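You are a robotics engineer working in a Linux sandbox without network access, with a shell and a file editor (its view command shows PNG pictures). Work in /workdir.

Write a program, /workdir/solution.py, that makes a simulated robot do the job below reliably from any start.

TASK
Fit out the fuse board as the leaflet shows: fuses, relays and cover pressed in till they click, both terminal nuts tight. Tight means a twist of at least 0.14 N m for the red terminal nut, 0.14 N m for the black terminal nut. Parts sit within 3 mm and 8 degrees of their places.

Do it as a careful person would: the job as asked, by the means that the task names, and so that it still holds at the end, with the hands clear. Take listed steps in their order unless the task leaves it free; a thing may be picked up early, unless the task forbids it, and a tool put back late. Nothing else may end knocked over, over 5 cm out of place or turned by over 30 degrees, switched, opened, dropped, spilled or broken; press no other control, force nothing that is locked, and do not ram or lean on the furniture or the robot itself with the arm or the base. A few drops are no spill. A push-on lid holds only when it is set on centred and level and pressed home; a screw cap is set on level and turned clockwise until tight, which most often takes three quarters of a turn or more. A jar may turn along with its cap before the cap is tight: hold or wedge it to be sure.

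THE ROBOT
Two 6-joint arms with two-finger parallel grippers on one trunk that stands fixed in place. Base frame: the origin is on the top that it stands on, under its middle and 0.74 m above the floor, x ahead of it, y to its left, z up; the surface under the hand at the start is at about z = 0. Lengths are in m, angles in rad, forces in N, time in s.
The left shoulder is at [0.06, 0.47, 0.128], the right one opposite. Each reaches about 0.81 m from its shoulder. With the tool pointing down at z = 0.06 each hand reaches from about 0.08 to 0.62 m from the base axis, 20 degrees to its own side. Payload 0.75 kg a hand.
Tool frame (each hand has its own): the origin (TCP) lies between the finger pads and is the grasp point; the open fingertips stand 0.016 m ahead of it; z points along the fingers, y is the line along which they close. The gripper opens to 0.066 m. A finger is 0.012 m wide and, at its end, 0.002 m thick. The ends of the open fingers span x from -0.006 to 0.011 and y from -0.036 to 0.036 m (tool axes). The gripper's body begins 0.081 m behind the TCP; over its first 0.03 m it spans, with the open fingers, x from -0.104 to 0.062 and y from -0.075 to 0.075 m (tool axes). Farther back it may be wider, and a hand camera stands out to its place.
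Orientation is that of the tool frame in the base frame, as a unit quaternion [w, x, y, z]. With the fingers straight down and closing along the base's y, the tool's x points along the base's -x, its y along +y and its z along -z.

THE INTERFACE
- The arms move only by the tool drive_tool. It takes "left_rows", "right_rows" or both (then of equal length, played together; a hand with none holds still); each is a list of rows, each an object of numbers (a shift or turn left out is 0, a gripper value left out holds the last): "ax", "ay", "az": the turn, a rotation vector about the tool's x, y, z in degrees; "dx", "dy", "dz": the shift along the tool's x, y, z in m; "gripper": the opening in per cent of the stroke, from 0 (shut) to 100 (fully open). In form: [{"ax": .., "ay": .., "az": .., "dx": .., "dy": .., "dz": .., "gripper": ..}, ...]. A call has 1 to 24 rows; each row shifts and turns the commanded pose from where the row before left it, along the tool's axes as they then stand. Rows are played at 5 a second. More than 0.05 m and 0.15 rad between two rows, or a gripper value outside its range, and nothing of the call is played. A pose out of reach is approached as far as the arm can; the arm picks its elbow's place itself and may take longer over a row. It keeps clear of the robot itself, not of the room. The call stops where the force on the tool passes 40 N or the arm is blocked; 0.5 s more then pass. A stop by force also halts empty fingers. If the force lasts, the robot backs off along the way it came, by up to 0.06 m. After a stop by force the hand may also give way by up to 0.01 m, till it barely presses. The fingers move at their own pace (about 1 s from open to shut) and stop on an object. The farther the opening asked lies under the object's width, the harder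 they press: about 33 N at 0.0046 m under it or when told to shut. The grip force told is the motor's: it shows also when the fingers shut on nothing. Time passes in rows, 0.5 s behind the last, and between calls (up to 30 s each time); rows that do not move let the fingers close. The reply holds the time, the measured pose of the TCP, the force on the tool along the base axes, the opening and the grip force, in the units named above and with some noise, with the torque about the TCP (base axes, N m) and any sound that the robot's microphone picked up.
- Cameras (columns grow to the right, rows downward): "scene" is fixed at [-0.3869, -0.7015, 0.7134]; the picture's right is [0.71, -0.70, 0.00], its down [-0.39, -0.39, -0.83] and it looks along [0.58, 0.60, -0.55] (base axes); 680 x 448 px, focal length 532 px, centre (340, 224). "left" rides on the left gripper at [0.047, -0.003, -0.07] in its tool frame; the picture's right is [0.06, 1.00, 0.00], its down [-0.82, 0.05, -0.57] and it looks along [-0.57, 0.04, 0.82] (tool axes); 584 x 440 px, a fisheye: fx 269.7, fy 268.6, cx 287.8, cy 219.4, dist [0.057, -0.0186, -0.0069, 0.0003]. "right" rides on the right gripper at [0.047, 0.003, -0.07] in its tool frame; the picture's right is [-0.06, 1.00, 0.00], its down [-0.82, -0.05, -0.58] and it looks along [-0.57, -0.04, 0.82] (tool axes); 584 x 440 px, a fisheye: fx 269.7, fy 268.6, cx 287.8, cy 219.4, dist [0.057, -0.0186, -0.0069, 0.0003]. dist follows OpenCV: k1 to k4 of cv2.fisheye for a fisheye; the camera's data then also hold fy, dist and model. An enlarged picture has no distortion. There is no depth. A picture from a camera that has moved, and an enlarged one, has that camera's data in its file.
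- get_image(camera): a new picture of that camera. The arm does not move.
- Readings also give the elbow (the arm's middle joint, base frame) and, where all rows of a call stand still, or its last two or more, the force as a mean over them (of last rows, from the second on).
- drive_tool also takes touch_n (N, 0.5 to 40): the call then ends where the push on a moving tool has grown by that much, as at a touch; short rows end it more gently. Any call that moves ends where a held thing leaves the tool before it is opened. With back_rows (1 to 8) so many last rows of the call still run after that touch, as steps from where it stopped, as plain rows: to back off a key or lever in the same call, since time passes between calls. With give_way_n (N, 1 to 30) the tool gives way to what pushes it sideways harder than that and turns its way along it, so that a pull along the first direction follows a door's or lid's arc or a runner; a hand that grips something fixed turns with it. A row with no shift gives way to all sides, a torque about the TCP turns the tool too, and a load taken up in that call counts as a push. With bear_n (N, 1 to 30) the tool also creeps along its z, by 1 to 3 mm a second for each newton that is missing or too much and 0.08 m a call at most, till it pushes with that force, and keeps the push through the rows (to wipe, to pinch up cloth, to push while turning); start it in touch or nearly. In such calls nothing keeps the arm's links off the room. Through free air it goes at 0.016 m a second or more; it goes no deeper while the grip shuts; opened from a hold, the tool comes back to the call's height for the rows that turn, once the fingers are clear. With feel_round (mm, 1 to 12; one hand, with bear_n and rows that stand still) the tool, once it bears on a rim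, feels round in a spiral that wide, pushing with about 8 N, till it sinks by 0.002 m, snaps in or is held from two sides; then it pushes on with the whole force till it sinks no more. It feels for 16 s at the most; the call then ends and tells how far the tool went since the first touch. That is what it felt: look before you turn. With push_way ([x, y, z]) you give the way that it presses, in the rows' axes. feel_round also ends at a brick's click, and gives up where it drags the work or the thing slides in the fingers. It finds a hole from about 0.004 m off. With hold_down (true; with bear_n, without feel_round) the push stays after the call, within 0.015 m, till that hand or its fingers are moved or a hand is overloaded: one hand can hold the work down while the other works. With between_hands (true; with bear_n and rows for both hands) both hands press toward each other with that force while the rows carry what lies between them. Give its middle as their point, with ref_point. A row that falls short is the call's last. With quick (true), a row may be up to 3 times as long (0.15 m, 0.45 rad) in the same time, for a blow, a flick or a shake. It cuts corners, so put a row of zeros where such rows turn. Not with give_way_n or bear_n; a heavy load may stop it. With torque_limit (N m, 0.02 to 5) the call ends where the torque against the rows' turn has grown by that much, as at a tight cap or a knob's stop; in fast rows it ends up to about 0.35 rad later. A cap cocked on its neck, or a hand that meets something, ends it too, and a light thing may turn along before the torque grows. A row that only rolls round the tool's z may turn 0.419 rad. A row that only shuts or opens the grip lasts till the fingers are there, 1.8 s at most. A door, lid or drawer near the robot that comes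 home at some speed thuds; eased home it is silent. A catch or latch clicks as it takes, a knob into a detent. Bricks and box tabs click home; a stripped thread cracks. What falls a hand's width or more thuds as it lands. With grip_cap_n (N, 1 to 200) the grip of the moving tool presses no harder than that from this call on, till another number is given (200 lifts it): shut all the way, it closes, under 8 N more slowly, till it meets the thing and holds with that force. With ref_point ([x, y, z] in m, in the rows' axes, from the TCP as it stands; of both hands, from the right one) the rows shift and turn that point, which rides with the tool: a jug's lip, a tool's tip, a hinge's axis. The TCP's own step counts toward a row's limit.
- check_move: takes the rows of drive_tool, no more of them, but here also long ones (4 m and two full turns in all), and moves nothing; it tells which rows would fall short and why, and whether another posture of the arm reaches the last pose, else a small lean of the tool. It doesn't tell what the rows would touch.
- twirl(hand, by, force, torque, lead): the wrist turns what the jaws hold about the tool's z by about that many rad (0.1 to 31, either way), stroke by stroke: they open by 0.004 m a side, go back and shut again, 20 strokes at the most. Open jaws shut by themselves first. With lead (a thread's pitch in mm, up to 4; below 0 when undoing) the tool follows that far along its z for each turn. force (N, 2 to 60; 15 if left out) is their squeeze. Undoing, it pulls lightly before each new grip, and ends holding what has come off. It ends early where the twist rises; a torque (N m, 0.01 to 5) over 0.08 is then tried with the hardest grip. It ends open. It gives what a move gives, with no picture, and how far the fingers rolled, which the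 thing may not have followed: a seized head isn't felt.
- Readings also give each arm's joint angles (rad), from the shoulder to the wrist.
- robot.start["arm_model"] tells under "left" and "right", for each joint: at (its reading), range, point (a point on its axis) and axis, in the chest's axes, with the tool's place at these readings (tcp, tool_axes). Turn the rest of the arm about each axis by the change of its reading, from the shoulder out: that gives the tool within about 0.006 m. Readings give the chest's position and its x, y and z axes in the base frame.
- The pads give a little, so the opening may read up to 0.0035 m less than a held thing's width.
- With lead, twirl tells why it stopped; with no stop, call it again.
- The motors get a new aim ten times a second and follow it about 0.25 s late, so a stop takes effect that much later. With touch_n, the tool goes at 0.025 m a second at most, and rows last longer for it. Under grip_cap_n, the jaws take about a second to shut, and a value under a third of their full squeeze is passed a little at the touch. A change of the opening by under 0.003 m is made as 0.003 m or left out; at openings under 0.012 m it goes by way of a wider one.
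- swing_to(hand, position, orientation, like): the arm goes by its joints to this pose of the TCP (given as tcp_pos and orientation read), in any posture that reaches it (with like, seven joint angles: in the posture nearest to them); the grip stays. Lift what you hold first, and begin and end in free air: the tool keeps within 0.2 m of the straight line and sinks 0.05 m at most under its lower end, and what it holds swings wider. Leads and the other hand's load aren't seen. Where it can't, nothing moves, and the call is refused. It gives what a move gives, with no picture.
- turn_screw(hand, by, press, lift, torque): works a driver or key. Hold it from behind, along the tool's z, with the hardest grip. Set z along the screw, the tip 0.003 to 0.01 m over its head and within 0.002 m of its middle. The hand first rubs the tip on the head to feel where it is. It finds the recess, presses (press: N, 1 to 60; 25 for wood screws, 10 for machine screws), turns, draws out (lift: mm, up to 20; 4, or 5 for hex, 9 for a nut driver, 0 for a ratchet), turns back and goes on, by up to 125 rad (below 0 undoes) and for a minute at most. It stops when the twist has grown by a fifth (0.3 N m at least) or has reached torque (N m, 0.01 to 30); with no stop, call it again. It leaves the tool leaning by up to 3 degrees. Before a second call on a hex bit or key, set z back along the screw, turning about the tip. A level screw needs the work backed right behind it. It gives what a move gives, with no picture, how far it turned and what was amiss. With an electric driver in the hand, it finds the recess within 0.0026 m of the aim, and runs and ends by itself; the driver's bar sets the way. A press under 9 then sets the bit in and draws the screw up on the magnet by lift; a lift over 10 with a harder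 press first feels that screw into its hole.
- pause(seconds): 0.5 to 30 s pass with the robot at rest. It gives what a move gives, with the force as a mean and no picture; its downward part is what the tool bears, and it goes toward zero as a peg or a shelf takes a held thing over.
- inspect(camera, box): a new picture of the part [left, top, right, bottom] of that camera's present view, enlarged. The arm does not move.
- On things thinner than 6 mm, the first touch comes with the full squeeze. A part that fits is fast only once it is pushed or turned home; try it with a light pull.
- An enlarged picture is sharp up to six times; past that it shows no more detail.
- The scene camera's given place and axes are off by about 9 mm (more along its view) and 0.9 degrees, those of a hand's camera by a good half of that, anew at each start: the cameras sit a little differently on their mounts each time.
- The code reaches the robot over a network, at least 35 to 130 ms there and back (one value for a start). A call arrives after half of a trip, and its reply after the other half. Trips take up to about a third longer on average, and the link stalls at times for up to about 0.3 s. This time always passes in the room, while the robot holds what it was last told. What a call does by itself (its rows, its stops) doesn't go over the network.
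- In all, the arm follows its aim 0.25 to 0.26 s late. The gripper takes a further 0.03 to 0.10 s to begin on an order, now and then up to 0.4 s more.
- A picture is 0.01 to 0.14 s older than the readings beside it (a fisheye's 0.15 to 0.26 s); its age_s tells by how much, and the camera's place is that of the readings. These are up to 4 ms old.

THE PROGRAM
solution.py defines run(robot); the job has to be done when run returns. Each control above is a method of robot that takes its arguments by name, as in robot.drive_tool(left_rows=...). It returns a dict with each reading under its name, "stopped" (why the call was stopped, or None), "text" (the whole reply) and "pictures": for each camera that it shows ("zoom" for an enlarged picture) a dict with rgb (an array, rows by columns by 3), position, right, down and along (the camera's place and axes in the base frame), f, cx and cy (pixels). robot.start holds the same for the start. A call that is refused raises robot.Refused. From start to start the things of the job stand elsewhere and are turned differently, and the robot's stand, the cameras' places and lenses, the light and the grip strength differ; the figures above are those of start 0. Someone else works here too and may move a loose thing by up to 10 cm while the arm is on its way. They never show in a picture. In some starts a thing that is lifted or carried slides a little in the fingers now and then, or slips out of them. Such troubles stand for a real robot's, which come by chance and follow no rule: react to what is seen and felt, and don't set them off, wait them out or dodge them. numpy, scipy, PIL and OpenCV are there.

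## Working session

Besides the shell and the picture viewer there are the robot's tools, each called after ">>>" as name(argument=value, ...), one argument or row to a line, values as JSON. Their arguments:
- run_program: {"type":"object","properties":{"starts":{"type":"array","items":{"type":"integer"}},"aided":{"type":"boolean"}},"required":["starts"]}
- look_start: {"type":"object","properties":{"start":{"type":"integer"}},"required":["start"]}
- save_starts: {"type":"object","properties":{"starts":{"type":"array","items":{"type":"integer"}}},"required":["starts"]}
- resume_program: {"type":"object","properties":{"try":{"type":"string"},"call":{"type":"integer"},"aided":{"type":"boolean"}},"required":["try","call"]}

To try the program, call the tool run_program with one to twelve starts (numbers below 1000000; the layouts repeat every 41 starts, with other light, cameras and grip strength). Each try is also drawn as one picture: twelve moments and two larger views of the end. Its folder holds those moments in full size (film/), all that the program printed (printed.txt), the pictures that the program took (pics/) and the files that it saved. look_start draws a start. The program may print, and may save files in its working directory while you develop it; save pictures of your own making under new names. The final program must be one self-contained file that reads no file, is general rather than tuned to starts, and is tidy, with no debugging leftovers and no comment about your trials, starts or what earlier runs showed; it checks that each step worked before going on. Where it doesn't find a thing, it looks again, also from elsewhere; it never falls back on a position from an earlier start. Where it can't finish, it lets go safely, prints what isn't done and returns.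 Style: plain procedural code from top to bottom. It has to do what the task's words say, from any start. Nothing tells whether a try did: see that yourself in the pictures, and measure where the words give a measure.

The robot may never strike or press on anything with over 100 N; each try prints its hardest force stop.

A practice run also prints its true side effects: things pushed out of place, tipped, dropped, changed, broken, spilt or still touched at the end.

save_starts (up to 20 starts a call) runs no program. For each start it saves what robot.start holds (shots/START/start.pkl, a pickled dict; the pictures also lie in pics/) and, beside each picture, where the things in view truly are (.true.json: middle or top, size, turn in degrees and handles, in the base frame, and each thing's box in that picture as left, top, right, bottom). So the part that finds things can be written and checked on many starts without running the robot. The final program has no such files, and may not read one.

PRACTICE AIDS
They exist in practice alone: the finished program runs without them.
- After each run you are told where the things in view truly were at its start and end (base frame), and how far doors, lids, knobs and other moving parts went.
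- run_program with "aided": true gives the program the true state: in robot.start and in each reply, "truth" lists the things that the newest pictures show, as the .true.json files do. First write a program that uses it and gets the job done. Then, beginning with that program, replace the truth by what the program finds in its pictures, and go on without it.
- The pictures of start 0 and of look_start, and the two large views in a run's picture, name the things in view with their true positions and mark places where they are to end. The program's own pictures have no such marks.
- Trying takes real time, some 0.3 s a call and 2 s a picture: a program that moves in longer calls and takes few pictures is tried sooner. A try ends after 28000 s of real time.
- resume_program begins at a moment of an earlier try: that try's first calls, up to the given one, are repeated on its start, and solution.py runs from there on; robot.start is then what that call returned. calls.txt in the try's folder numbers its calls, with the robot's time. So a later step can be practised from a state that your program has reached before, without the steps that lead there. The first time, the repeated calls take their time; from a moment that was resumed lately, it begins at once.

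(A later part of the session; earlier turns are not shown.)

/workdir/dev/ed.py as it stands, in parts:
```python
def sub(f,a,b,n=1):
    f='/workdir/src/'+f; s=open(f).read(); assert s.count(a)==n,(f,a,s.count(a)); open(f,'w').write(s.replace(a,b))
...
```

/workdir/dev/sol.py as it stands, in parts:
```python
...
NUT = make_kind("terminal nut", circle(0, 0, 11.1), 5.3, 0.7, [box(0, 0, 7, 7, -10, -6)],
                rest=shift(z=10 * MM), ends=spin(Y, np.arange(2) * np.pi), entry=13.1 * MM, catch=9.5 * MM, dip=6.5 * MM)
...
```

```bash
cd /workdir/src; cat p6_parts.py
```

```text
# ---------------------------------------------------------------- finding the parts

HUES = {"red": 2, "orange": 23, "yellow": 49, "green": 131, "blue": -138, "cream": 47, "black": 0, "clear": -165}
DIRECTIONS = circle(0, 0, 1)
PRINT_WIDTH = 0.009


def balanced(job, view):
    """A view's picture in shares of the bare table's colour."""
    pixels = np.stack(grid(*[np.arange(0, size, 5.0) for size in view.grey.shape[::-1]]), -1)
    x, y, _ = carry(inverse(job.board), point_at_height(view, pixels, 0)).T
    bare = ((sample(view.free, pixels) > 0.9) & (np.abs(x + 0.05) < 0.55) & (np.abs(y + 0.05) < 0.3)
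            & ((np.abs(x + 0.1) > 0.27) | (np.abs(y) > 0.085)))
    colours = sample(view.rgb, pixels[bare] if bare.sum() > 100 else pixels)
    return (view.rgb / np.median(colours[colours.sum(1) >= np.median(colours.sum(1))], 0)).astype(np.float32)


def chroma(image, colour):
    """Each pixel's colour as a complex number that is real for the given hue, and its brightness."""
    red, green, blue = np.moveaxis(blur(image, 0.9 if colour in ("cream", "clear") else 0.5), -1, 0)
    return (red - (green + blue) / 2 + 0.866j * (green - blue)) * np.exp(-1j * HUES[colour] * DEG), (red + green + blue) / 3


def outline_image(view, colour):
    """A picture that rises from a part of this colour toward its surroundings."""
    tint, level = chroma(view.balanced, colour)
    if colour == "black":
        return 2 * level
    own = tint.real - np.minimum(np.abs(tint.imag), np.maximum(tint.real, 0)) * (colour != "clear")
    return (own * {"green": -2.4, "cream": -6, "clear": -12}.get(colour, -1.5)).astype(np.float32)


def likeness(image, colour):
    """How strongly each pixel shows a colour, and which pixels count as having it."""
    tint, level = chroma(image, colour)
    level = np.maximum(level, 0.12)
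    tint /= level + 0.1
    along, aside = tint.real.astype(np.float32), np.abs(tint.imag)
    if colour == "black":
        shade = -np.log(level)
        sharp = np.hypot(*np.gradient(blur(shade, 0.6))) > 0.1
        bulk = grown(opened(closed(level < 0.55, 2), 3), 1)
        return shade, (level < 0.55) & (np.abs(tint) < 0.13) & grown(sharp, 1) & bulk
    if colour == "cream":
        return 5 * along, (along > 0.06) & (aside < 0.6 * along) & (level > 0.35) & ~grown(np.abs(tint) > 0.3, 3)
    return along, (along > 0.3) & (aside < (0.5 if colour in ("green", "blue") else 0.2) * along)


def paint_solid(mask, view, pose, solid, value, grow):
    """Paint a box as the fisheye bends it."""
    x, y, z = np.linspace(*solid, 2 if length(solid[1] - solid[0]) < 0.06 else 7).T
    for x_span in zip(x, x[1:]):
        for y_span in zip(y, y[1:]):
            corners = carry(inverse(view.pose) @ pose, np.stack(grid(x_span, y_span, z[[0, -1]]), -1))
            if (unit(corners)[:, 2] > 0.2).all():
                paint_hull(mask, project(view.lens, corners), value, grow)


def open_pixels(job, view, colour):
    """Where a part of this colour can be told from the fingers and the fixed things."""
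    free, (sheet, _) = view.free.copy(), job.fixtures["leaflet"]
    alike = {"black": BOARD_SOLIDS[:3] + HOUSINGS, "cream": RACK_SOLIDS + STUD_SOLIDS,
             "clear": BOARD_SOLIDS[:2] if job.parts[-1].slipped_at is None else []}
    for solid in alike.get(colour, STUD_SOLIDS):
        paint_solid(free, view, job.board, solid, 0, 2)
    for pose in np.concatenate([foot_plates(arm) for arm in job.arms]) if colour == "black" else ():
        paint_solid(free, view, pose, FOOT_PLATE, 0, 1)
    if job.leaflet_found:
        paint_solid(free, view, sheet, LEAFLET_FACE, 0, 0)
    return free


def print_on(view, mask):
    """The white print between patches of a fuse's colour, where they are together no larger than one fuse."""
    between = closed(mask, int(PRINT_WIDTH / 2 * view.lens.focal[0] / max(view.pose[2, 3] - 0.03, 0.13)))
    between &= grown(view.balanced.min(2) > 0.55, 2)
    _, labels, stats, middles = cv2.connectedComponentsWithStats((mask | between).astype(np.uint8))
    scales = length(point_at_height(view, middles, 0.012) - view.pose[:3, 3]) / view.lens.focal[0]
    return between & (stats[:, cv2.CC_STAT_AREA] * scales ** 2 < 900 * MM ** 2)[labels]


def blobs_in(job, view, colour):
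    """Patches of a colour that are about as large as a part, with their extents in all directions."""
    strength, mask = likeness(view.balanced, colour)
    free = open_pixels(job, view, colour)
    mask = closed(mask & (free > 0), 2) if colour == "black" else opened(closed(mask & (free > 0), 1), 1)
    if colour in FUSE_COLOURS:
        mask |= print_on(view, mask)
    blobs = []
    for contour in cv2.findContours(mask.astype(np.uint8), cv2.RETR_EXTERNAL, cv2.CHAIN_APPROX_SIMPLE)[0]:
        hull, (left, top, width, height) = cv2.convexHull(contour), cv2.boundingRect(contour)
        spot = point_at_height(view, [left + (width - 1) / 2, top + (height - 1) / 2], 0.012)
        scale = length(spot - view.pose[:3, 3]) / view.lens.focal[0]
        if cv2.contourArea(hull) * scale ** 2 < 120 * MM ** 2 or max(width, height) * scale > 0.07 or scale > 2.3 * MM:
            continue
        corner = np.maximum([left - 6, top - 6], 0)
        crop = np.s_[corner[1]:top + height + 6, corner[0]:left + width + 6]
        values, usable = strength[crop], free[crop] > 0
        own = cv2.fillConvexPoly(np.zeros(values.shape, np.uint8), hull - corner, 1) > 0
        ring = grown(own, 4) & ~grown(own, 2) & usable
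        inside, outside = np.median(values[own]), np.median(values[ring]) if ring.any() else np.inf
        if inside - outside < 0.22 or colour == "black" and np.percentile(values[own], 85) < 1.08:
            continue
        fine = blur(cv2.resize(values, None, fx=3, fy=3), 2)
        brink = (np.hypot(*np.gradient(fine)) > 0.03 * (inside - outside)) & (cv2.Laplacian(fine, -1) < 0)
        brink &= np.kron(grown(own, 1) & usable, np.ones((3, 3), bool)) & (fine > 0.3 * inside + 0.7 * outside)
        if brink.sum() < 30:
            continue
        outline = (np.argwhere(brink)[:, ::-1] - 1) / 3 + corner
        reach = outline @ DIRECTIONS.T
        whole = sample(free, outline[reach.argmax(0)] + 2 * DIRECTIONS) > 0.99
        blobs.append(Record(view=view, extents=reach.max(0) + 0.2, whole=whole,
                            scale=scale, spot=spot, ray=unit(spot - view.pose[:3, 3])))
    return blobs


def meeting_point(blobs):
    """The point nearest to the blobs' lines of sight; one line alone meets the usual height of a part."""
    across = [np.eye(3) - np.outer(blob.ray, blob.ray) for blob in blobs]
    level = np.diag([0, 0, 0.003])
    return np.linalg.solve(sum(across) + level, sum(a @ blob.spot for a, blob in zip(across, blobs)) + level @ blobs[0].spot)


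def group_blobs(blobs):
    """Sets of blobs from different views that show the same thing, the best attested first."""
    groups = []
    while True:
        best = []
        for index, first in enumerate(blobs):
            for second in blobs[index + 1:]:
                if second.view is not first.view and length(second.spot - first.spot) < 0.06:
                    point = meeting_point([first, second])
                    near = {id(b.view): b for b in blobs if length(np.cross(b.ray, point - b.spot)) < 4 * MM + 2.5 * b.scale}
                    if -0.006 < point[2] < 0.055 and len(near) > len(best):
                        best = list(near.values())
        if len(best) < 2:
            return groups
        groups.append(best)
        blobs = [blob for blob in blobs if not any(blob is taken for taken in best)]


def outline_misfit(kind, blobs, poses):
    """Move each pose to where the blobs put it; return the poses and how badly their outlines then fit, in mm."""
    poses = poses.copy()
    for _ in range(2):
        normal, pull, misfit = np.eye(3) * 3000, 0, 0
        for blob in blobs:
            ways = DIRECTIONS[blob.whole]
            gap = blob.extents[blob.whole] - (pixels_of(blob.view, carry(poses, kind.hull)) @ ways.T).max(1)
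            gap -= kind.model.rounding / blob.scale
            move = gap @ ways @ inverse(ways.T @ ways + 0.1 * np.eye(2))
            misfit += np.minimum(np.abs(gap - move @ ways.T), 5).sum(1)
            middle = poses[:, :3, 3].mean(0)
            slopes = (pixels_of(blob.view, middle + 1e-5 * np.eye(3)) - pixels_of(blob.view, middle[None])) / 1e-5 @ ways.T
            normal, pull = normal + slopes @ slopes.T, pull + gap @ slopes.T
        poses[:, :3, 3] += pull @ inverse(normal)
    return poses, misfit / max(sum(blob.whole.sum() * MM / blob.scale for blob in blobs), 1)


def rest_poses(kind, yaws):
    """The ways a kind lies on the table, about the middle of its body."""
    return spin(Z, np.array(yaws) * DEG) @ shift(z=-kind.rest[2, 3]) @ kind.rest


def distance_from_others(job, colour, points):
    things = [*job.fixtures.values(), *((part.pose, part.kind.solids) for part in job.parts
                                        if part.pose is not None and part.colour != colour)]
    return gaps(points[None], 0, [obstacle(pose, solid) for pose, solids in things for solid in solids], -1)[0]


def laid_flat(kind, pose):
    """The nearest pose in which a part lies on the table on one of its faces."""
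    up = pose[2, :3]
    face = up * (np.abs(up) == np.abs(up).max())
    pose = pose @ from_twist(np.r_[unit(np.cross(face, up)) * np.arccos(min(length(face), 1)), 0, 0, 0])
    return shift(z=-carry(pose, kind.skin)[:, 2].min()) @ pose


def fit_outlines(job, part, blobs, in_the_open):
    """The pose of the body that best explains some blobs, and its misfit in mm.

    Lying at rest is preferred, the less so if the part has slipped or may lean on something.
    """
    kind, middle = part.kind, shift(*meeting_point(blobs))
    poses, misfits = outline_misfit(kind, blobs, middle @ rest_poses(kind, np.arange(0, 180, 180 if kind is NUT else 2)))
    resting = poses[misfits.argmin()]
    misfit = misfits.min() + max(abs(resting[2, 3] - kind.rest[2, 3]) / MM - 3, 0) / 8
    if resting[2, 3] - kind.rest[2, 3] < (3 if kind is FUSE else 5) * MM:
        resting[2, 3] += 0.75 * (kind.rest[2, 3] - resting[2, 3])
    lenience = 0.12 if (not in_the_open if kind is FUSE else part.slipped_at is not None) else 0.6
    if misfit < 0.15 + lenience:
        return resting, misfit
    turns = from_twist(np.c_[Rotation.random(1500, job.random).as_rotvec(), np.zeros((1500, 3))])
    poses, misfits = outline_misfit(kind, blobs, np.concatenate([middle @ turns, resting[None]]))
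    for spread in (8, 4, 2, 1):
        best = poses[np.argsort(misfits)[:8]]
        twists = job.random.normal(0, np.r_[[spread * DEG] * 3, 0, 0, 0], (240, 6))
        poses, misfits = outline_misfit(kind, blobs, np.concatenate([best, np.repeat(best, 30, 0) @ from_twist(twists)]))
    return (poses[misfits.argmin()], misfits.min() + lenience) if misfits.min() + lenience < misfit else (resting, misfit)


def leg_evidence(kind, pose, blobs):
    """Whether the views show (above 0) or deny the edges of a part's blades or pins in this pose."""
    rises = [np.zeros(20)]
    for blob in blobs:
        view, shown = blob.view, outline_misfit(kind, [blob], pose[None])[0][0]
        beside = view.free.copy()
        paint_hull(beside, pixels_of(view, carry(shown, box_corners(kind.solids[0]))), 0, 2)
        edges = visible_edges(kind.legs, shown, view, beside)
        if len(edges.pixels):
            across, along = edges.across[:, None], edges.across[:, None, ::-1] * [1, -1]
            line = edges.pixels[:, None] + np.arange(-3, 3.1)[:, None] * across
            profiles = [sample(view.balanced, line + k * along) for k in (-1.5, 0, 1.5)]
            steps = length(sum(profiles)[:, 2:] - sum(profiles)[:, :-2]) / 3
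            sharpness = steps.max(1) - steps.min(1) - 0.5 * length(profiles[0] - profiles[2]).mean(1)
            rises.append(np.clip(sharpness, 0, 0.25) - 0.045)
    return np.concatenate(rises).mean()


def choose_end(job, part, pose, blobs):
    """Turn a fitted body so that its legs are where they are expected and where the views and the ground allow.

    Also tells how sure that is.
    """
    poses = pose @ part.kind.ends
    ground = [obstacle(job.board, solid) for solid in job.fixtures["board"][1]]
    room = gaps(carry(poses, part.kind.skin), 0, ground) / MM
    scores = np.array([leg_evidence(part.kind, pose, blobs) for pose in poses]) - 0.02 * np.maximum(np.abs(room) - 4, 0)
    scores += 0.1 * poses[:, :3, 2] @ part.expected_up
    return poses[scores.argmax()], np.diff(np.sort(scores))[-1]


def standing_relay(job, blobs):
    """The pose of the black relay if it stands where the blobs are. They take in its shadow, so its edges are traced."""
    views = [blob.view for blob in sorted(blobs, key=lambda blob: blob.scale / (blob.whole.mean() + 0.01))[:3]]
    shots = [(view, outline_image(view, "black"), open_pixels(job, view, "black")) for view in views]
    trials = [[fit_edges(RELAY.model, start, [shot], [3, 2, 2, 1.5], np.r_[0.005, 0.005, 0.1, 0.003, 0.003, 0.001], 0.12, np.eye(4))
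               for shot in shots for start in search_edges(RELAY.model, [guess], shot, 8)]
              for guess in on_table(*meeting_point(blobs)[:2], np.arange(0, 180, 15) * DEG) @ RELAY.rest]
    good = max(([fit for fit in fits if fit.share > 0.7] for fits in trials), key=lambda fits: sum(fit.matched for fit in fits))
    if len(good) < 2 or sum(fit.matched for fit in good) < 110:
        return None
    twists = [to_twist(inverse(good[0].pose) @ fit.pose) for fit in good]
    return good[0].pose @ from_twist(np.average(twists, 0, [fit.matched for fit in good]))


def identify(job, loose, blobs):
    """Which kind among some loose parts of one colour the blobs show and how it lies, or None. What leans on nothing must lie flat."""
    colour, by_kind = loose[0].colour, {part.kind.name: part for part in loose}
    in_the_open = distance_from_others(job, colour, meeting_point(blobs)[None]) > 0.026
    part, misfit = by_kind.get(RELAY.name), 0.5
    pose = standing_relay(job, blobs) if part and colour == "black" else None
    if pose is None:
        pose, misfit, part = min(((*fit_outlines(job, part, blobs, in_the_open), part) for part in by_kind.values()), key=lambda fit: fit[1])
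    if misfit > (2.0 if colour in ("black", "cream") else 3.5):
        return None
    kind, (pose, sureness) = part.kind, choose_end(job, part, pose, blobs)
    pose = shift(z=max(-carry(pose, kind.skin)[:, 2].min() - 0.5 * MM, 0)) @ pose
    edges = carry(pose, np.vstack([kind.model.edges, kind.legs.edges])[:, :3])
    flat = in_the_open or distance_from_others(job, colour, edges) > 0.005
    return Record(kind=kind, pose=laid_flat(kind, pose) if flat else pose, flat=flat, misfit=misfit,
                  sureness=sureness * (misfit < 1.4), scale=sorted(blob.scale for blob in blobs)[1])


def cached_blobs(job, view, colour):
    if colour not in view.blobs:
        view.blobs[colour] = blobs_in(job, view, colour)
    return view.blobs[colour]


def points_at(blob, part):
    return part.pose is not None and length(np.cross(blob.ray, part.pose[:3, 3] - blob.spot)) < 0.014


def in_plain_sight(job, view, part):
    eye, middle = view.pose[:3, 3], part.pose[:3, 3]
    pixels = pixels_of(view, carry(part.pose, part.kind.hull))
    return length(eye - middle) < 0.25 and sample(open_pixels(job, view, part.colour), pixels).mean() > 0.6


def note_find(part, find, view):
    part.pose, part.flat, part.sureness, part.scale, part.seen_from = find.pose, find.flat, find.sureness, find.scale, view.pose


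def lies_at(part, point, distance):
    return part.pose is not None and length(part.pose[:3, 3] - point) < distance


def update_parts(job, views):
    """Bring the places of the loose parts up to date with some views.

    A part loses its place if it has gone from there, or if what lies there proves to be of another kind.
    """
    last, cover = views[-1], job.parts[-1]
    for colour in list(HUES)[:-1]:
        parts = [part for part in job.parts if part.colour == colour]
        loose = [part for part in parts if not part.fitted]
        blobs = [blob for view in views for blob in cached_blobs(job, view, colour)] if loose else []
        blobs = [blob for blob in blobs if not any(part.fitted and points_at(blob, part) for part in parts)]
        finds = [find for find in (identify(job, loose, group) for group in group_blobs(blobs)) if find]
        for part in [part for part in loose if part.pose is not None]:
            here = [find for find in finds if lies_at(part, find.pose[:3, 3], 0.018)]
            alike = [find for find in here if find.kind is part.kind]
            if alike:
                if alike[0].scale < max(part.scale, 0.9 * MM):
                    note_find(part, alike[0], last)
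            elif here:
                if lies_at(part, last.target, 0.02) or any(other.pose is None and other.kind is here[0].kind for other in loose):
                    part.pose = None
            elif in_plain_sight(job, last, part) and not any(points_at(blob, part) for blob in cached_blobs(job, last, colour)):
                part.pose = None
        for find in sorted(finds, key=lambda find: find.misfit):
            missing = [part for part in loose if part.pose is None and part.kind is find.kind]
            if missing and not any(lies_at(part, find.pose[:3, 3], 0.018) for part in loose):
                note_find(missing[0], find, last)
    if cover.pose is None or lies_at(cover, last.target, 0.03):
        find_cover(job, cover, views)


def find_cover(job, cover, views):
    """Find the clear cover by its tint, and measure it by its outline. One that has slipped may lie tilted on something."""
    slipped = cover.slipped_at is not None
    least_tint, least_light, height, least_score = (-0.1, 0.25, 0.045, 0.16) if slipped else (-0.3, 0.45, 0.03, 0.25)
    shots = [(view, outline_image(view, "clear"), open_pixels(job, view, "clear")) for view in views]
    tints = [np.clip(-image, least_tint, 0.6) * free * (view.balanced[..., 1] > least_light) for view, image, free in shots]
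    score, place = best_rectangle(table_map(views, tints, height), (0.207, 0.127), np.arange(0, 180, 3) * DEG, (0, 0.65, -0.62, 0.62))
    guesses, spread = on_table(*place)[None] @ COVER.rest, np.r_[0.003, 0.003, 0.1, 0.02, 0.02, 0.002]
    cover.flat = not slipped or distance_from_others(job, "clear", carry(guesses[0], COVER.skin)) > 0.01
    if not cover.flat:
        roll, pitch, lift = grid(np.array([-20, 0, 20]) * DEG, np.array([-12, 0, 12]) * DEG, [0.01, 0.035])
        guesses, spread = shift(z=lift) @ guesses @ spin(X, roll) @ spin(Y, pitch), np.r_[[0.2] * 3, [0.03] * 3]
    fit = max((fit_edges(COVER.model, guess, shots, [12, 8, 5, 4, 3, 2, 2], spread, 0.06) for guess in guesses), key=lambda fit: fit.matched)
    if score > least_score and fit.matched > 150 and fit.share > 0.4:
        cover.pose, cover.sureness, cover.seen_from = fit.pose, 1.0, views[-1].pose
    else:
        cover.pose = None


def search(job, wanted, views, centre=None):
    """Look over the table, the least seen places first, until the wanted parts have been found."""
    spots = np.stack(grid(np.arange(-0.04, 0.62, 0.03), np.arange(-0.52, 0.6, 0.03), [0.01]), -1)
    worth = (gaps(spots[:, None], 0, obstacles_for(job, job.arms[0], planning=True)) > 0).astype(float)
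    if centre is not None:
        worth *= 1 + 20 * (length(spots - centre) < 0.12)
    nearness = np.exp(-(length(spots[:, None] - spots) / 0.11) ** 2)
    views = list(views)
    for _ in range(26):
        if views:
            update_parts(job, views)
        if all(part.pose is not None for part in wanted):
            return
        seen = sum((sample(view.free, pixels_of(view, spots)) * (length(spots - view.pose[:3, 3]) < 0.5) for view in views), 0)
        target = spots[(nearness @ (worth * 0.45 ** seen) * (worth > 0)).argmax()]
        worth *= 1 - 0.7 * np.exp(-(length(spots - target) / 0.06) ** 2)
        near = [view for view in views if length(view.target - target) < 0.1]
        view = look_at(job, target, 0.32, [10, 25], near, 0.03)
        views += [view] if view else []


def look_at(job, target, distance, slants, unlike, room, arm=None):
    """Glance at a point with the given or else the nearer arm, or with the other if that one cannot."""
    for arm in sorted(job.arms, key=lambda other: (other is not arm, -other.side * (target[1] + 0.04))):
        view = glance(job, arm, target, distance, slants, unlike, room)
        if view:
            return view
    return None


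def examine(job, part):
    """Look closely at a part from different sides until it is clear how it lies."""
    views, target = [], part.pose[:3, 3]
    for _ in range(5):
        view = look_at(job, target, 0.26 if part.kind is COVER else 0.16, [12, 27, 42], views[-2:], 0.01, views[0].arm if views else None)
        views += [view] if view else []
        if len(views) > 1:
            update_parts(job, views[-3:])
            if part.pose is None:
                return search(job, [part], views[-2:], target)
            if part.seen_from is views[-1].pose and part.sureness > 0.05 and length(part.pose[:3, 3] - target) < 0.04:
                return
            target = part.pose[:3, 3]
```

```bash
cd /workdir/src; cat p7_plan.py p9_job.py
```

```text
# ---------------------------------------------------------------- planning a grip
# A grip is the tool's pose in the part's frame.

PAD_END = np.array([4.5, 0, 16.3]) * MM
PAD_POINTS = PAD_END + np.stack(grid(np.linspace(-4, 4, 5), [0], -np.arange(1, 22, 2)), -1) * MM
PAD_PLACES = np.stack(grid(np.arange(-10.5, 10.6, 1.5), [0], np.arange(-10, 12.1, 1)), -1) * MM
APPROACH = 0.035


def grip_turns(across, leans):
    """Turns of the tool: about the part's z, and then leaning (camera upward at positive angles)."""
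    across, leans = grid(np.array(across) * DEG, np.array(leans) * DEG)
    return spin(Z, across) @ spin(Y, np.pi + leans)


def fitting_turns(kind):
    """The turns of the tool with which a kind is put on the board, and what each costs."""
    across = np.array({NUT.name: np.arange(0, 360, 30), COVER.name: [0, 180]}.get(kind.name, np.arange(0, 360, 90)))
    leans = np.array({FUSE.name: [-10, 0, 10, 20, 28, *range(36, 52, 3)], NUT.name: [0]}.get(kind.name, [-20, -10, 0, 10, 20, 30, 40, 48]))
    turned, leant = grid(across, leans)
    costs = 0.04 * np.abs(leant - 3) if kind is not FUSE else 0.1 * np.maximum(leant - 42, 0) + 1.5 * (turned % 180 == 90)
    return grip_turns(across, leans), costs


def jaw_span(kind, grip):
    """The line in a part on which the fingers close, and where on it the pads meet the part."""
    way = grip[:3, 1] if kind is NUT else np.round(grip[:3, 1])
    if way[2] and kind is FUSE:
        return way, np.sort(kind.skin @ way)[[0, -1]]
    return way, np.array([-1, 1]) * (kind.half[0] if kind is NUT else np.abs(way) @ kind.half)


def held_width(kind, grip):
    return np.ptp(jaw_span(kind, grip)[1])


def posture_cost(joints):
    return 0.15 / np.maximum(joint_room(joints), 1e-3)


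def firm_grips(kind, turn):
    """The grips with one turn of the tool at which both pads bear on the part, and their costs."""
    way, span = jaw_span(kind, turn)
    grips = shift(*way * span.mean()) @ turn @ shift(*(PAD_PLACES - PAD_END).T)
    counts = []
    for end in span:
        pads = carry(grips, PAD_POINTS + [0, end - span.mean(), 0]) - end * way
        touching = (np.abs(pads) < kind.half - 0.7 * MM).all(2)
        if kind is FUSE and end * way[2] < 0:
            on_blade = touching & (np.abs(np.abs(pads[..., 1]) - BLADE_Y * MM) < 4 * MM)
            counts += [2 * (on_blade & (side * pads[..., 0] > 0)).sum(1) for side in (-1, 1)]
        counts.append(touching.sum(1))
    count = np.min(counts, 0)
    middle = (pads * touching[..., None]).sum(1) / np.maximum(counts[-1], 1)[:, None]
    costs = 40 / np.maximum(count, 1) + length(0.8 * grips[:, :2, 3] if kind is NUT else 0.3 * middle[:, :2]) / MM
    return grips[count >= 7], costs[count >= 7]


def best_grip(kind, turn, start, goal, around_start, around_goal, worth):
    """The best grip for one turn of the tool, if any costs less than it is worth; with the room for the fingers in mm."""
    grips, costs = firm_grips(kind, turn)
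    best, width = Record(cost=worth, grip=None), held_width(kind, turn)
    for spare, extra in ((0.012, 0), (0.006, 1)):
        closing = np.vstack([finger_spheres(width + gap)[:160] for gap in (0, spare)])
        at_start, at_goal = np.vstack([closing, finger_spheres(width + spare) - [0, 0, 0.012, 0]]), finger_spheres(width + 0.005)
        lowest = np.minimum(*(carry(pose @ grips, closing[:, :3])[..., 2].min(1) for pose in (start, goal)))
        order = np.argsort(costs)
        for some in np.array_split(order[lowest[order] > 1.1 * MM], 6):
            if len(some) and costs[some[0]] + extra < best.cost:
                room = gaps(carry(start @ grips[some], at_start[:, :3]), at_start[:, 3], around_start, -1) / MM
                later = gaps(carry(goal @ grips[some], at_goal[:, :3]), at_goal[:, 3], around_goal, -1) / MM
                tightness = 0.8 * np.maximum(4 - room, 0) + 2 * np.maximum(2 - room, 0) + 0.8 * np.maximum(4 - later, 0)
                total = np.where((room > -0.5) & (later > 1.5), costs[some] + extra + tightness, np.inf)
                if total.min() < best.cost:
                    best = Record(cost=total.min(), grip=grips[some[total.argmin()]], opening=width + spare, room=room[total.argmin()])
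    return best


def failures_like(part, tools):
    """How often the fingers have failed to get a part from about these poses of the tool."""
    return sum((tools[:, :3, 2] @ failed[:3, 2] > 0.96) & (np.abs(tools[:, :3, 1] @ failed[:3, 1]) > 0.96)
               & (length(tools[:, :3, 3] - failed[:3, 3]) < 0.03) for failed in part.failed_grips)


def cramp(arm, route):
    """The cost of postures that bring the hand near the arm's own foot; infinite if the robot won't go there."""
    return next((cost for cost, slack in ((0, 1), (4, 0), (8, -0.5)) if allowed(arm, [arm.rest, *route + slack * ELBOW_SLACK])), np.inf)


def plan_move(job, part, start, goals, turns, turn_costs):
    """The best arm, grip and goal for taking a part from one pose to one of some others, or None."""
    kind, options = part.kind, []
    for arm in job.arms:
        at_start = solve_joints(arm, start @ turns @ shift(z=-0.012))
        for goal in goals:
            at_goal = solve_joints(arm, goal @ turns @ shift(z=-0.012))
            costs = turn_costs + posture_cost(at_start) + posture_cost(at_goal) + 0.1 * effort(at_start, at_goal)
            costs += 2 * np.maximum((start @ turns)[:, 2, 2] + 0.75, 0) + 2 * np.maximum((goal @ turns)[:, 2, 2] + 0.75, 0)
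            usable = (costs < 12) & ((start @ turns)[:, 2, 2] < -0.4) & ((goal @ turns)[:, 2, 2] < -0.4)
            costs += 4 * failures_like(part, start @ turns)
            options += [(costs[index], arm, goal, turns[index]) for index in np.flatnonzero(usable)]
    around = {arm.name: obstacles_for(job, arm, part, planning=True) for arm in job.arms}
    best = Record(cost=np.inf)
    for cost, arm, goal, turn in sorted(options, key=lambda option: option[0]):
        if cost + (1.7 if kind is NUT else 1.2) > best.cost:
            break
        around_start, around_goal = (around[arm.name] + [obstacle(pose, COVER.solids[1])] * (kind is COVER) for pose in (start, goal))
        plan = best_grip(kind, turn, start, goal, around_start, around_goal, best.cost - cost)
        if plan.grip is not None:
            pick, place = start @ plan.grip, goal @ plan.grip
            joints = solve_joints(arm, np.array([pick, pick @ shift(z=-APPROACH), shift(z=0.04) @ pick, place, shift(z=0.05) @ place]))
            if (joint_room(joints).min() > 0.03 and clearance(arm, joints[:3], plan.opening, around_start, fingers=False).min() > 0.005
                    and clearance(arm, joints[3:], plan.opening, around_goal, fingers=False).min() > 0.014):
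                plan.cost += cost + cramp(arm, joints[[1, 0, 2]]) + cramp(arm, joints[[4, 3]])
                if plan.cost < best.cost:
                    best = Record(**vars(plan), arm=arm, part=part, turn=turn, start=start, goal=goal)
    return best if np.isfinite(best.cost) else None


def seats(job, part):
    return job.board @ shift(*np.array(part.seat) * MM) @ spin(Z, np.arange(0, 360, 30 if part.kind is NUT else 180) * DEG)


def plan_fitting(job, part, start):
    return plan_move(job, part, start, seats(job, part), *fitting_turns(part.kind))


def free_places(job, part, rest):
    """Poses on the table, turned all ways, with room for the part and the fingers."""
    spots = np.stack(grid(np.arange(0.1, 0.52, 0.025), np.arange(-0.45, 0.46, 0.025), [0.005]), -1)
    radius = length(carry(rest, part.kind.skin)[:, :2]).max() + (0.005 if part.kind is COVER else 0.03)
    spots = spots[gaps(spots[:, None], radius, obstacles_for(job, job.arms[0], part, planning=True), -1) > 0]
    return (shift(*spots.T[:2])[:, None] @ spin(Z, np.arange(0, 360, 30) * DEG) @ rest).reshape(-1, 4, 4)


def plan_lifts(job, part, rolls):
    """The ways to lift a part, with the fingers square to it or rolled sideways; a fuse also from head to blade tip."""
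    turns = grip_turns(np.arange(0, 360, 30 if part.kind is NUT else 90), np.arange(-180, 180, 10))
    if part.kind is FUSE:
        turns = np.concatenate([turns, spin(X, 90 * DEG) @ grip_turns([0, 180], np.arange(-180, 180, 10))])
    turns = (turns[:, None] @ spin(X, np.array(rolls) * DEG)).reshape(-1, 4, 4)
    plans = (plan_move(job, part, part.pose, [shift(z=0.05) @ part.pose], turn[None], 0)
             for turn in turns[(part.pose @ turns)[:, 2, 2] < -0.4])
    return [plan for plan in plans if plan]


def plan_placing(job, part, rest, lifts):
    """A move that leaves a part in some attitude on a free place; if at rest, on one from which it can be fitted."""
    kind, (turns, costs) = part.kind, fitting_turns(part.kind)
    places = free_places(job, part, rest)
    ease = np.full(len(places), 50.0)
    for arm in job.arms:
        at_seat = np.min([posture_cost(solve_joints(arm, seat @ turns)) for seat in seats(job, part)], 0)
        tools = (places @ inverse(rest) @ kind.rest)[:, None] @ turns
        ease = np.minimum(ease, (posture_cost(solve_joints(arm, tools)) + at_seat + costs + 50 * (tools[..., 2, 2] > -0.6)).min(1))
    ease += 3 * length(places[:, :3, 3] - part.pose[:3, 3]) + job.random.uniform(0, 0.6, len(places))
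    ease += 8 * np.maximum(np.abs(places[:, 1, 3]) - 0.3, 0)
    plans = []
    for place in places[np.argsort(ease)[:40]] if lifts else ():
        plan = plan_move(job, part, part.pose, place @ spin(Z, np.arange(2) * np.pi), np.array([lift.turn for lift in lifts]), 0)
        onward = plan and (plan_fitting(job, part, place) if rest is kind.rest else plan)
        plans += [(plan.cost + 2 * onward.cost, plan)] if onward else []
        if len(plans) == 4:
            break
    return min(plans, key=lambda rated: rated[0])[1] if plans else None


def plan_setting_down(job, part):
    """A move that brings a part nearer to being fitted: to rest, on its side, or just out of a tight place as it lies."""
    lifts = plan_lifts(job, part, [0])
    for rest in part.kind.rests:
        plan = plan_placing(job, part, rest, [lift for lift in lifts if lift.cost < 7])
        if plan:
            return plan
    lifts = sorted(lifts + plan_lifts(job, part, [] if part.kind is NUT else [-15, 15]), key=lambda lift: lift.cost)
    drop = max(carry(part.pose, part.kind.skin)[:, 2].min() - 0.003, 0)
    return plan_placing(job, part, shift(*-part.pose[:2, 3], -drop) @ part.pose, lifts[:5])


# ---------------------------------------------------------------- the job

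def name_of(part):
    return f"the {part.colour} {part.kind.name}"


def fit_part(job, part):
    locate(job, part)
    if stands_in_seat(job, part):
        press_with_fingertips(job, part)
    if part.fitted:
        return
    plan = fetch(job, part)
    part.fitted = put_in(job, plan.arm, plan.goal)
    if part.kind is NUT:
        screw_down(plan.arm, plan.goal)
        part.fitted = True
    let_go(plan.arm)
    part.pose = plan.goal
    if not part.fitted:
        press_with_fingertips(job, part)
    if not part.fitted:
        raise Setback("it does not click in")


def unlatched(job):
    """How many of the parts that had clicked in have been heard to come out again."""
    return sum(part.fitted and part.kind is not NUT for part in job.parts) - latched(job.arms[0])


def check_fitted(job, near):
    """Go over the parts that had clicked in, the nearest first, until the one that has come loose is found."""
    for part in sorted(job.parts, key=lambda part: length(part.pose[:3, 3] - near) if part.fitted else 0):
        if part.fitted and part.kind is not NUT and unlatched(job) > 0:
            part.fitted = False
            try:
                if part.kind is FUSE:
                    examine(job, part)
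            finally:
                part.fitted = part.pose is not None and stands_in_seat(job, part)
            if part.fitted:
                press_with_fingertips(job, part)


def free_hands(job):
    """After a setback: put a held part back where it was taken, note a lost one, and lift the hands clear."""
    for arm in job.arms:
        part, tool = arm.held, tool_pose(arm)
        try:
            if holds(arm):
                if tool[2, 3] < 0.1:
                    rise(arm, 0.03)
                set_down(job, arm, arm.plan.start)
            elif part is not None:
                part.pose, part.slipped_at, arm.held = None, tool[:3, 3] * [1, 1, 0], None
                part.expected_up = np.array([0, 0, part.kind is NUT])
                set_fingers(arm, arm.plan.opening)
                rise(arm, 0.03)
        except Setback as setback:
            print(f"Could not put {name_of(part)} back: {setback}.")


def persist(job, what, step, tries):
    """Do a step, and try again after a setback, from other places. Tells whether it worked."""
    job.setbacks = 0
    while tries > 0:
        tries -= 1
        try:
            if not any(arm.held for arm in job.arms):
                step()
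                return True
        except (Setback, job.robot.Refused, ValueError) as setback:
            print(f"Setback with {what}: {setback}.")
            job.setbacks += 1
            tries -= 4 * isinstance(setback, Lost)
        free_hands(job)
    return False


def make_job(robot):
    sounds = []
    parts = [Record(colour=colour, kind=kind, seat=seat, pose=None, slipped_at=None, fitted=False, scale=1, sureness=0,
                    flat=True, seen_from=None, failed_grips=[], expected_up=np.array([0, 0, kind is not FUSE]))
             for colour, kind, seat in STEPS]
    return Record(robot=robot, arms=[make_arm(robot, "left", 1, sounds), make_arm(robot, "right", -1, sounds)], parts=parts,
                  sightings=[], board_place=np.zeros(3), leaflet_found=False, setbacks=0, random=np.random.default_rng(0))


def run(robot):
    job = make_job(robot)
    going = persist(job, "the first look round", lambda: search(job, job.parts, survey(job)), 3)
    for _ in range(len(job.parts) + 4):
        part = next((part for part in job.parts if not part.fitted), None)
        if not going or part is None:
            break
        going = (persist(job, name_of(part), lambda: part.fitted or fit_part(job, part), 10)
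                 and persist(job, "a loose part", lambda: check_fitted(job, part.pose[:3, 3]), 2))
    for arm in job.arms:
        persist(job, f"the {arm.name} arm's way back", lambda: travel(job, arm, arm.rest), 3)
    undone = [name_of(part) for part in job.parts if not part.fitted] + ["a part that has come loose"] * (unlatched(job) > 0)
    print(f"Not done: {', '.join(undone)}." if undone else "The fuse board is fitted out.")
```

```bash
cd /workdir/src; cat p8_hands.py
```

```text
# ---------------------------------------------------------------- handling a part

def refit(job, view, part, guess, free, spread, axes, reach):
    """Measure a part in one view, starting from a guess at its pose. None if it does not show."""
    view.balanced = balanced(job, view)
    model, image = part.kind.model, outline_image(view, part.colour)
    coarse = view, np.maximum(image, -0.25), free
    if part.kind is NUT and unit(view.pose[:3, 3] - guess[:3, 3]) @ guess[:3, 2] > 0.6:
        model, image, spread = NUT_HOLE, view.grey, spread * [0.01, 0.01, 0.01, 1, 1, 0.1]
        coarse = view, image, free
    fits = [fit_edges(model, start, [coarse], [5, 4, 3, 2, 2], spread, 0.05, axes)
            for start in [guess, *search_edges(model, [guess], coarse, reach)]]
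    best = max(fits, key=lambda fit: fit.share)
    fit = fit_edges(model, best.pose, [(view, image, free)], [2.5, 2, 1.5], spread, 0.05, axes)
    return fit if fit.share > 0.4 else None


def refit_standing(job, arm, part):
    """Measure a part that stands or lies before the hand."""
    view = look(arm)
    fit = refit(job, view, part, part.pose, view.free, np.r_[0.01, 0.01, 0.04, 0.003, 0.003, 0.002], np.eye(4), 24)
    if fit is None:
        raise Setback("it is not where it was")
    return fit.pose


def holds(arm):
    return arm.held is not None and abs(arm.width + MM - held_width(arm.held.kind, inverse(arm.in_hand))) < 3.5 * MM


def measure_in_hand(job, arm, view):
    """Find how far the held part has slid between the fingers."""
    if not holds(arm):
        raise Setback("it has slipped out of the fingers")
    tool, cover = tool_pose(arm, view.joints), arm.held.kind is COVER
    free = view.free if cover else np.ones_like(view.free)
    for pitch, reach, share in ((0.02 if cover else 0.004, 12, 0.55), (0.02, 28, 0.7)):
        fit = refit(job, view, arm.held, tool @ arm.in_hand, free, np.r_[0.01, pitch, 0.01, 0.004, 0.0005, 0.004], tool, reach)
        if fit is not None and fit.share > share:
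            arm.in_hand = inverse(tool) @ fit.pose
            return fit
    return None


def has_turned(job, arm, view, play):
    """Whether a held fuse shows more than so many pixels beyond the outline that it should have."""
    outline, coloured = np.zeros(view.grey.shape, np.uint8), likeness(view.balanced, arm.held.colour)[1].astype(np.uint8)
    paint_solid(outline, view, tool_pose(arm, view.joints) @ arm.in_hand, FUSE.solids[0], 1, 0)
    for part in job.parts:
        if part is not arm.held and part.pose is not None:
            paint_solid(coloured, view, part.pose, part.kind.solids[0], 0, 4)
    return coloured[grown(outline, play + 4) & ~grown(outline, play)].mean() > 0.14


def is_upside_down(arm, view):
    """Whether the body of a nut that is held from above lies a collar's height below the mouth of its hole."""
    shot, pose = (view, outline_image(view, arm.held.colour), view.free), tool_pose(arm, view.joints) @ arm.in_hand
    level, sunk = (fit_edges(NUT.model, pose @ shift(z=-depth), [shot], [3, 2, 1.5], np.r_[[1e-4] * 3, 2e-4, 2e-4, 0.001], 0.05).matched
                   for depth in (0, COLLAR_HEIGHT))
    return arm.in_hand[2, 2] < -0.98 and sunk >= max(0.7 * level, 6)


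def draw_out(arm):
    """Begin to lift a part that touches something. If it sticks, keep up a moderate pull until it has come free."""
    start = tool_pose(arm)
    creep(arm, shift(z=0.007) @ start)
    sticks = (tool_pose(arm) - start)[2, 3] < 0.0025
    for _ in range(60 * sticks):
        drive(arm, [arm.joints + push_lead(arm, arm.joints, np.array([0, 0, 19.0]))])
        take_readings(arm, arm.robot.pause(seconds=4))
        if (tool_pose(arm) - start)[2, 3] > 0.022 or not holds(arm):
            return


def pick_up(job, plan):
    arm, part = plan.arm, plan.part
    use(job, arm)
    part.failed_grips.append(part.pose @ plan.grip)
    travel(job, arm, solve_joints(arm, part.pose @ plan.grip @ shift(z=-APPROACH)), plan.opening)
    part.pose = refit_standing(job, arm, part)
    play = np.clip(0.4 * plan.room, 0.7, 2) * MM
    for back, tolerance in ((0.015, play), (0.006, 2 * play), (0, 0.8 * MM)):
        glide(arm, part.pose @ plan.grip @ shift(z=-back), tolerance=tolerance)
        grip = inverse(part.pose) @ tool_pose(arm)
        if apart(grip, plan.grip @ shift(z=-back))[0] > 0.0045:
            raise Setback("something is in the fingers' way")
    set_fingers(arm, 0)
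    arm.held, arm.plan, arm.in_hand = part, plan, inverse(plan.grip) @ shift(*(plan.grip - grip)[:3, 3])
    arm.in_hand[1, 3] = inverse(plan.grip)[1, 3]
    if not holds(arm):
        raise Setback("the fingers did not get it")
    if not part.flat:
        draw_out(arm)
    rise(arm, 0.04)
    view = look(arm)
    measure_in_hand(job, arm, view)
    if part.kind is NUT and part.slipped_at is not None and is_upside_down(arm, view):
        arm.in_hand = arm.in_hand @ shift(z=-COLLAR_HEIGHT) @ spin(Y, np.pi)
        raise Setback("it is upside down")


def has_room(job, arm, tool):
    """Whether the hand, with the fingers as they are, can be at this pose."""
    joints, obstacles, fingers = solve_joints(arm, tool[None]), obstacles_for(job, arm), finger_spheres(arm.width)
    return (joint_room(joints)[0] > -0.03 and clearance(arm, joints, arm.width, obstacles, fingers=False)[0] > 0.004
            and gaps(carry(tool, fingers[:, :3])[None], fingers[:, 3], obstacles)[0] > -MM)


def let_go(arm):
    part, arm.held = arm.held, None
    part.pose = tool_pose(arm) @ arm.in_hand
    if part.kind is NUT:
        part.expected_up = part.pose[:3, 2]
    set_fingers(arm, arm.width + 0.007)
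    rise(arm, 0.04)


def set_down(job, arm, place):
    """Set the held part down at a place; if it has slid in the fingers, as nearly so as the hand can."""
    planned = place @ arm.plan.grip
    travel(job, arm, solve_joints(arm, shift(z=0.03) @ planned))
    measure_in_hand(job, arm, look(arm))
    tool = place @ inverse(arm.in_hand)
    if not has_room(job, arm, tool):
        sunk = carry(place, arm.held.kind.skin)[:, 2].min() - carry(planned, load_of(arm))[:, 2].min()
        tool = shift(z=max(sunk, 0)) @ planned
    glide(arm, shift(z=0.004) @ tool)
    creep(arm, shift(z=-0.0005) @ tool)
    let_go(arm)


def locate(job, part):
    if part.pose is None:
        search(job, [part], [], part.slipped_at)
    if part.pose is not None:
        examine(job, part)
    if part.pose is None:
        raise Lost("it is not to be seen")


def fetch(job, part):
    """Get a part into a hand, first setting it down elsewhere if need be. Returns the plan for fitting it.

    The tilt of a fuse that leans on something is not known well enough, so such a fuse is laid flat first.
    """
    for _ in range(5):
        plan = direct = plan_fitting(job, part, part.pose)
        leaning = part.kind is FUSE and not part.flat
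        if direct is None or direct.room < 2 or direct.cost > 10 or part.failed_grips or leaning:
            other = plan_setting_down(job, part)
            plan = other if direct is None or other and other.cost + (-4 if leaning else 2) < direct.cost else direct
        if plan is None:
            raise Setback("the fingers cannot get at it")
        pick_up(job, plan)
        if plan is direct:
            return plan
        set_down(job, plan.arm, plan.goal)
        part.failed_grips = []
        locate(job, part)
    raise Setback("no grip brings it to its place")


# ---------------------------------------------------------------- pressing a part in

def latched(arm):
    """How many parts have been heard to click in and stay in."""
    return sum(sound.count("snap") - sound.count("pop") for sound in arm.sounds)


def sight_seat(job, arm, seat, play):
    """Look at the held part and the board. Returns the seat as seen; where little of the board shows, it is only slid a little."""
    view = look(arm)
    measure_in_hand(job, arm, view)
    if arm.held.kind is FUSE and has_turned(job, arm, view, play):
        raise Setback("it has turned in the fingers")
    shot, slides = board_shot(job, view), shift(*grid(*[np.array([-2, 0, 2]) * MM] * 2))
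    fit = fit_board(job, view) or max((fit_edges(BOARD, guess, [shot], [4, 3, 2, 2, 1.5], np.r_[[0.004] * 3, 0.003, 0.003, 0.001])
                                       for guess in job.board @ slides), key=lambda fit: fit.matched)
    return (fit.pose if fit.share > 0.62 and fit.matched > 30 else job.board) @ inverse(job.board) @ seat


def line_up(job, arm, seat, height, tolerance=np.inf):
    """Hold the part over its seat. Returns the seat as seen."""
    seen = sight_seat(job, arm, seat, 3)
    if not has_room(job, arm, seat @ inverse(arm.in_hand)):
        raise Setback("it has slid too far in the fingers")
    glide(arm, shift(z=height) @ seen @ inverse(arm.in_hand), tolerance=tolerance)
    return seen


def height_over(arm, seat):
    return (inverse(seat) @ tool_pose(arm) @ arm.in_hand)[2, 3]


def has_entered(arm, seat, height):
    """Whether the held part is centred on a seat and has sunk into it, to less than some height."""
    return length((tool_pose(arm) @ arm.in_hand - seat)[:2, 3]) < 0.004 and -0.004 < height_over(arm, seat) < height


def feel_round(arm):
    """Let the arm feel for the opening under the part that it holds, and take the push off again."""
    rows, down = arm.name + "_rows", [float(value) for value in -tool_pose(arm)[2, :3]]
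    take_readings(arm, arm.robot.drive_tool(**{rows: [{"dz": 0.0}] * 2}, bear_n=9, feel_round=4, push_way=down))
    if not arm.stopped:
        nudge = dict(zip(("dx", "dy", "dz"), (0.002 * value for value in down)))
        take_readings(arm, arm.robot.drive_tool(**{rows: [nudge] * 6}, touch_n=0.5))
    arm.aim = arm.joints


def press_home(arm, depth, forces):
    """Push the tool down by some depth, and then harder and harder, until something clicks or it sinks too far."""
    before, goal = latched(arm), shift(z=-max(depth, 0)) @ tool_pose(arm)
    path = straight(arm, goal, step=0.003)
    aims = led_aims(arm, path)
    for force in forces:
        lead = push_lead(arm, path[-1], np.array([0, 0, -force]))
        if not drive(arm, aims + [path[-1] + lead] * 2, pace=0.25) or latched(arm) > before or tool_pose(arm)[2, 3] < goal[2, 3] - 0.003:
            break
        aims = []
    drive(arm, [arm.joints], pace=0.4)


def put_in(job, arm, seat):
    """Bring the held part into its seat. Tells whether it has clicked; if not, it stands there and wants a push or a turn."""
    kind = arm.held.kind
    travel(job, arm, solve_joints(arm, shift(z=kind.entry + 0.022) @ seat @ arm.plan.grip))
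    for _ in range(3):
        line_up(job, arm, seat, kind.entry + 0.007)
        seen = line_up(job, arm, seat, kind.entry + 0.0025, 0.9 * MM)
        before = latched(arm)
        creep(arm, shift(z=kind.dip) @ seen @ inverse(arm.in_hand))
        if latched(arm) <= before and height_over(arm, seen) > kind.catch:
            feel_round(arm)
            if kind is NUT:
                seen = sight_seat(job, arm, seat, 3)
        if latched(arm) <= before and has_entered(arm, seen, kind.catch + MM if kind is FUSE or kind is NUT else 0.006):
            if kind is NUT:
                return False
            press_home(arm, height_over(arm, seen), (11, 15) if kind is FUSE else (11, 17, 23, 29))
            if latched(arm) <= before and kind is FUSE and has_entered(arm, sight_seat(job, arm, seat, 8), 0.008):
                return False
        if latched(arm) > before:
            return True
        creep(arm, shift(z=kind.entry + 0.016 - height_over(arm, seen)) @ tool_pose(arm))
    raise Setback("it does not go in")


def stands_in_seat(job, part):
    off = (inverse(seats(job, part)[0]) @ part.pose)[:3]
    return part.kind is not NUT and length(off[:2, 3]) < 0.004 and abs(off[2, 2]) > 0.95 and -0.004 < off[2, 3] < 0.009


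def press_with_fingertips(job, part):
    """Press on a part that stands in its seat. It counts as fitted once it clicks."""
    before, seat = latched(job.arms[0]), seats(job, part)[0]
    yaws = job.board_place[2] + np.arange(2) * np.pi + (part.kind is COVER) * np.pi / 2
    tools = shift(*seat[:3, 3] + [0, 0, part.kind.half[2] + 0.011]) @ spin(Z, yaws) @ spin(Y, np.pi) @ shift(*-PAD_END)
    arm, joints = min(((arm, joints) for arm in job.arms for joints in solve_joints(arm, tools)), key=lambda option: posture_cost(option[1]))
    use(job, arm)
    travel(job, arm, joints - 0.07 * np.eye(6)[1])
    set_fingers(arm, 0.01)
    glide(arm, tool_pose(arm, joints), tolerance=MM)
    press_home(arm, (tool_pose(arm) - tools[0])[2, 3] + 0.011, (11, 17, 23, 29))
    if latched(arm) > before:
        part.pose, part.fitted = seat, True
    rise(arm, 0.04)


# ---------------------------------------------------------------- tightening a nut

WRIST_TURN = 2.7
NUT_TURNS = 4.5


def roll_to(arm, angle, **options):
    """Turn the wrist alone. Tells whether it got there without a stop."""
    return drive(arm, [np.r_[arm.aim[:5], angle]], **options)


def grip_nut(arm, stud, roll, inward):
    """Grip a nut on its stud anew, with the wrist at this angle and the nut so far inward on the pads."""
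    set_fingers(arm, 0.036)
    joints = solve_joints(arm, shift(*stud) @ shift(z=0.0095) @ spin(Y, np.pi))
    joints[5] = roll
    follow(arm, [joints])
    glide(arm, tool_pose(arm, joints) @ shift(x=-inward), tolerance=1.3 * MM)
    set_fingers(arm, 0)
    if not holds(arm):
        raise Setback("it is not on its stud")


def twist_home(arm):
    """Turn a gripped nut on in small steps. Tells whether it bears a twist well over the one asked for."""
    twists = []
    for _ in range(12):
        roll_to(arm, arm.aim[5] + 0.06)
        twists.append(arm.twist)
        if len(twists) > 2 and np.mean(twists[-3:]) > 0.29:
            break
    roll_to(arm, arm.joints[5])
    return np.mean(twists[-3:]) > 0.21 and holds(arm)


def screw_down(arm, seat):
    """Run the held nut down its stud, stroke by stroke, and tighten it. One that jams high up is eased back."""
    stud, turned = np.r_[(tool_pose(arm) @ arm.in_hand)[:2, 3], seat[2, 3]], 0
    drive(arm, [arm.joints + push_lead(arm, arm.joints, np.array([0, 0, -4.0]))])
    for _ in range(16):
        start = arm.joints[5]
        free = roll_to(arm, WRIST_TURN, torque_limit=0.12)
        turned += arm.joints[5] - start
        if not free:
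            grip_nut(arm, stud, 0, 0.0025)
            if twist_home(arm):
                if turned > NUT_TURNS * 2 * np.pi:
                    return
                roll_to(arm, -WRIST_TURN)
                turned -= WRIST_TURN
        grip_nut(arm, stud, -WRIST_TURN, 0)
    raise Setback("it does not get tight")
```

```bash
cd /workdir/dev; cat ed.py; python3 - <<'E'
from ed import *
sub('p9_job.py',"part.expected_up = np.array([0, 0, part.kind is NUT])","part.expected_up = part.expected_up * (1 if part.kind is NUT else 0.3)",1)
E
grep -n expected_up ../src/*.py; python3 build.py lib; timeout 560 python3 -u mock.py 3 2>&1 | tail -30
```

```text
def sub(f,a,b,n=1):
    f='/workdir/src/'+f; s=open(f).read(); assert s.count(a)==n,(f,a,s.count(a)); open(f,'w').write(s.replace(a,b))
def func(f,name,new):
    """replace top-level def name (up to the next top-level statement)"""
    import re
    f='/workdir/src/'+f; s=open(f).read(); m=re.search(r'^def %s\(.*?(?=^\S|\Z)'%name,s,re.S|re.M); assert m,(f,name)
    tail='\n\n\n' if m.end()<len(s) else '\n'
    open(f,'w').write(s[:m.start()]+(new.strip('\n')+tail if new.strip() else '')+s[m.end():])
def app(f,t): open('/workdir/src/'+f,'a').write(t)
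../src/p6_parts.py:231:    scores += 0.1 * poses[:, :3, 2] @ part.expected_up
../src/p8_hands.py:115:        part.expected_up = part.pose[:3, 2]
../src/p9_job.py:58:                part.expected_up = part.expected_up * (1 if part.kind is NUT else 0.3)
../src/p9_job.py:85:                    flat=True, seen_from=None, failed_grips=[], expected_up=np.array([0, 0, kind is not FUSE]))
  exam 576@670 (array([445.9 , -86.08,  10.  ]), 'zaxis', array([0., 0., 1.]), 'sure', 0.2, 'flat', True)
  stage [  0.     0.    90.01 250.    25.    10.  ] cpu 4
  pick 576@670 right cost 2.4 [-44.08 164.51   3.86  -0.12  -0.07   9.42] 0.036
    inhand 584@681 1.0 [ 0.    0.    0.    0.47  0.14 -0.2 ]
    refit [-0.5   0.23 -0.23  0.37  0.03 -0.52] w 0.0226
    inhand 586@685 1.0 [ 0.    0.    0.    0.2   0.1  -0.23]
  exam 595@701 (array([250.2 ,  24.13,  10.  ]), 'zaxis', array([0., 0., 1.]), 'sure', 0.2, 'flat', True)
  pick 595@701 left cost 2.9 [  0.   180.01   0.    -0.     0.    10.3 ] 0.036
    inhand 603@708 0.95 [-0.    0.   -0.    0.37 -0.01 -0.33]
    refit [-0.41  0.4  -0.17  0.21 -0.01 -0.39] w 0.0226
    inhand 605@711 1.0 [-0.    0.   -0.    0.23 -0.01 -0.33]
    inhand 607@713 1.0 [-0.    0.   -0.    0.22  0.02 -0.31]
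    board [-0.  0.  0.]
    lined 608@714 [-0.  -0.  -0.  -0.  -0.  15.6] 10 
    crept 609@715 [ 0.   0.  -0.  -0.  -0.   6.5] 10 
    twist 668@866 True
CK 670 
PART 12 clear cover 670@869
  exam 677@880 (array([ 102.95, -265.97,   57.53]), 'zaxis', array([-0.,  0.,  1.]), 'sure', 1.0, 'flat', True)
  pick 678@880 right cost 5.5 [  -0.   -140.01   -0.      9.7     0.      9.22] 0.026
    inhand 688@895 1.0 [-0.03  0.05  0.    0.1   0.06 -0.03]
    refit [-0.03 -0.04 -0.01 -0.03  0.02 -0.05] w 0.012999999999999998
    inhand 692@904 1.0 [-0.06 -0.02  0.03 -0.05  0.09  0.01]
    inhand 694@905 1.0 [-0.08 -0.05  0.01 -0.    0.06  0.04]
    board [-0.  0.  0.]
    lined 695@906 [-0.   0.   0.  -0.  -0.   8.5] 10 
    crept 696@908 [-0. -0. -0. -0.  0. -0.] 11 
The fuse board is fitted out.
END t 916.3000000000584 calls 700 pics 117 {'thud': 0, 'pop': 0, 'crack': 0, 'left the tool': 0, 'snap': 11} setbacks 0 MB 379 cpu 72
== start 3 seated 13 calls 421 pics 117 t 916 real 72 MB 379 checks 162
```

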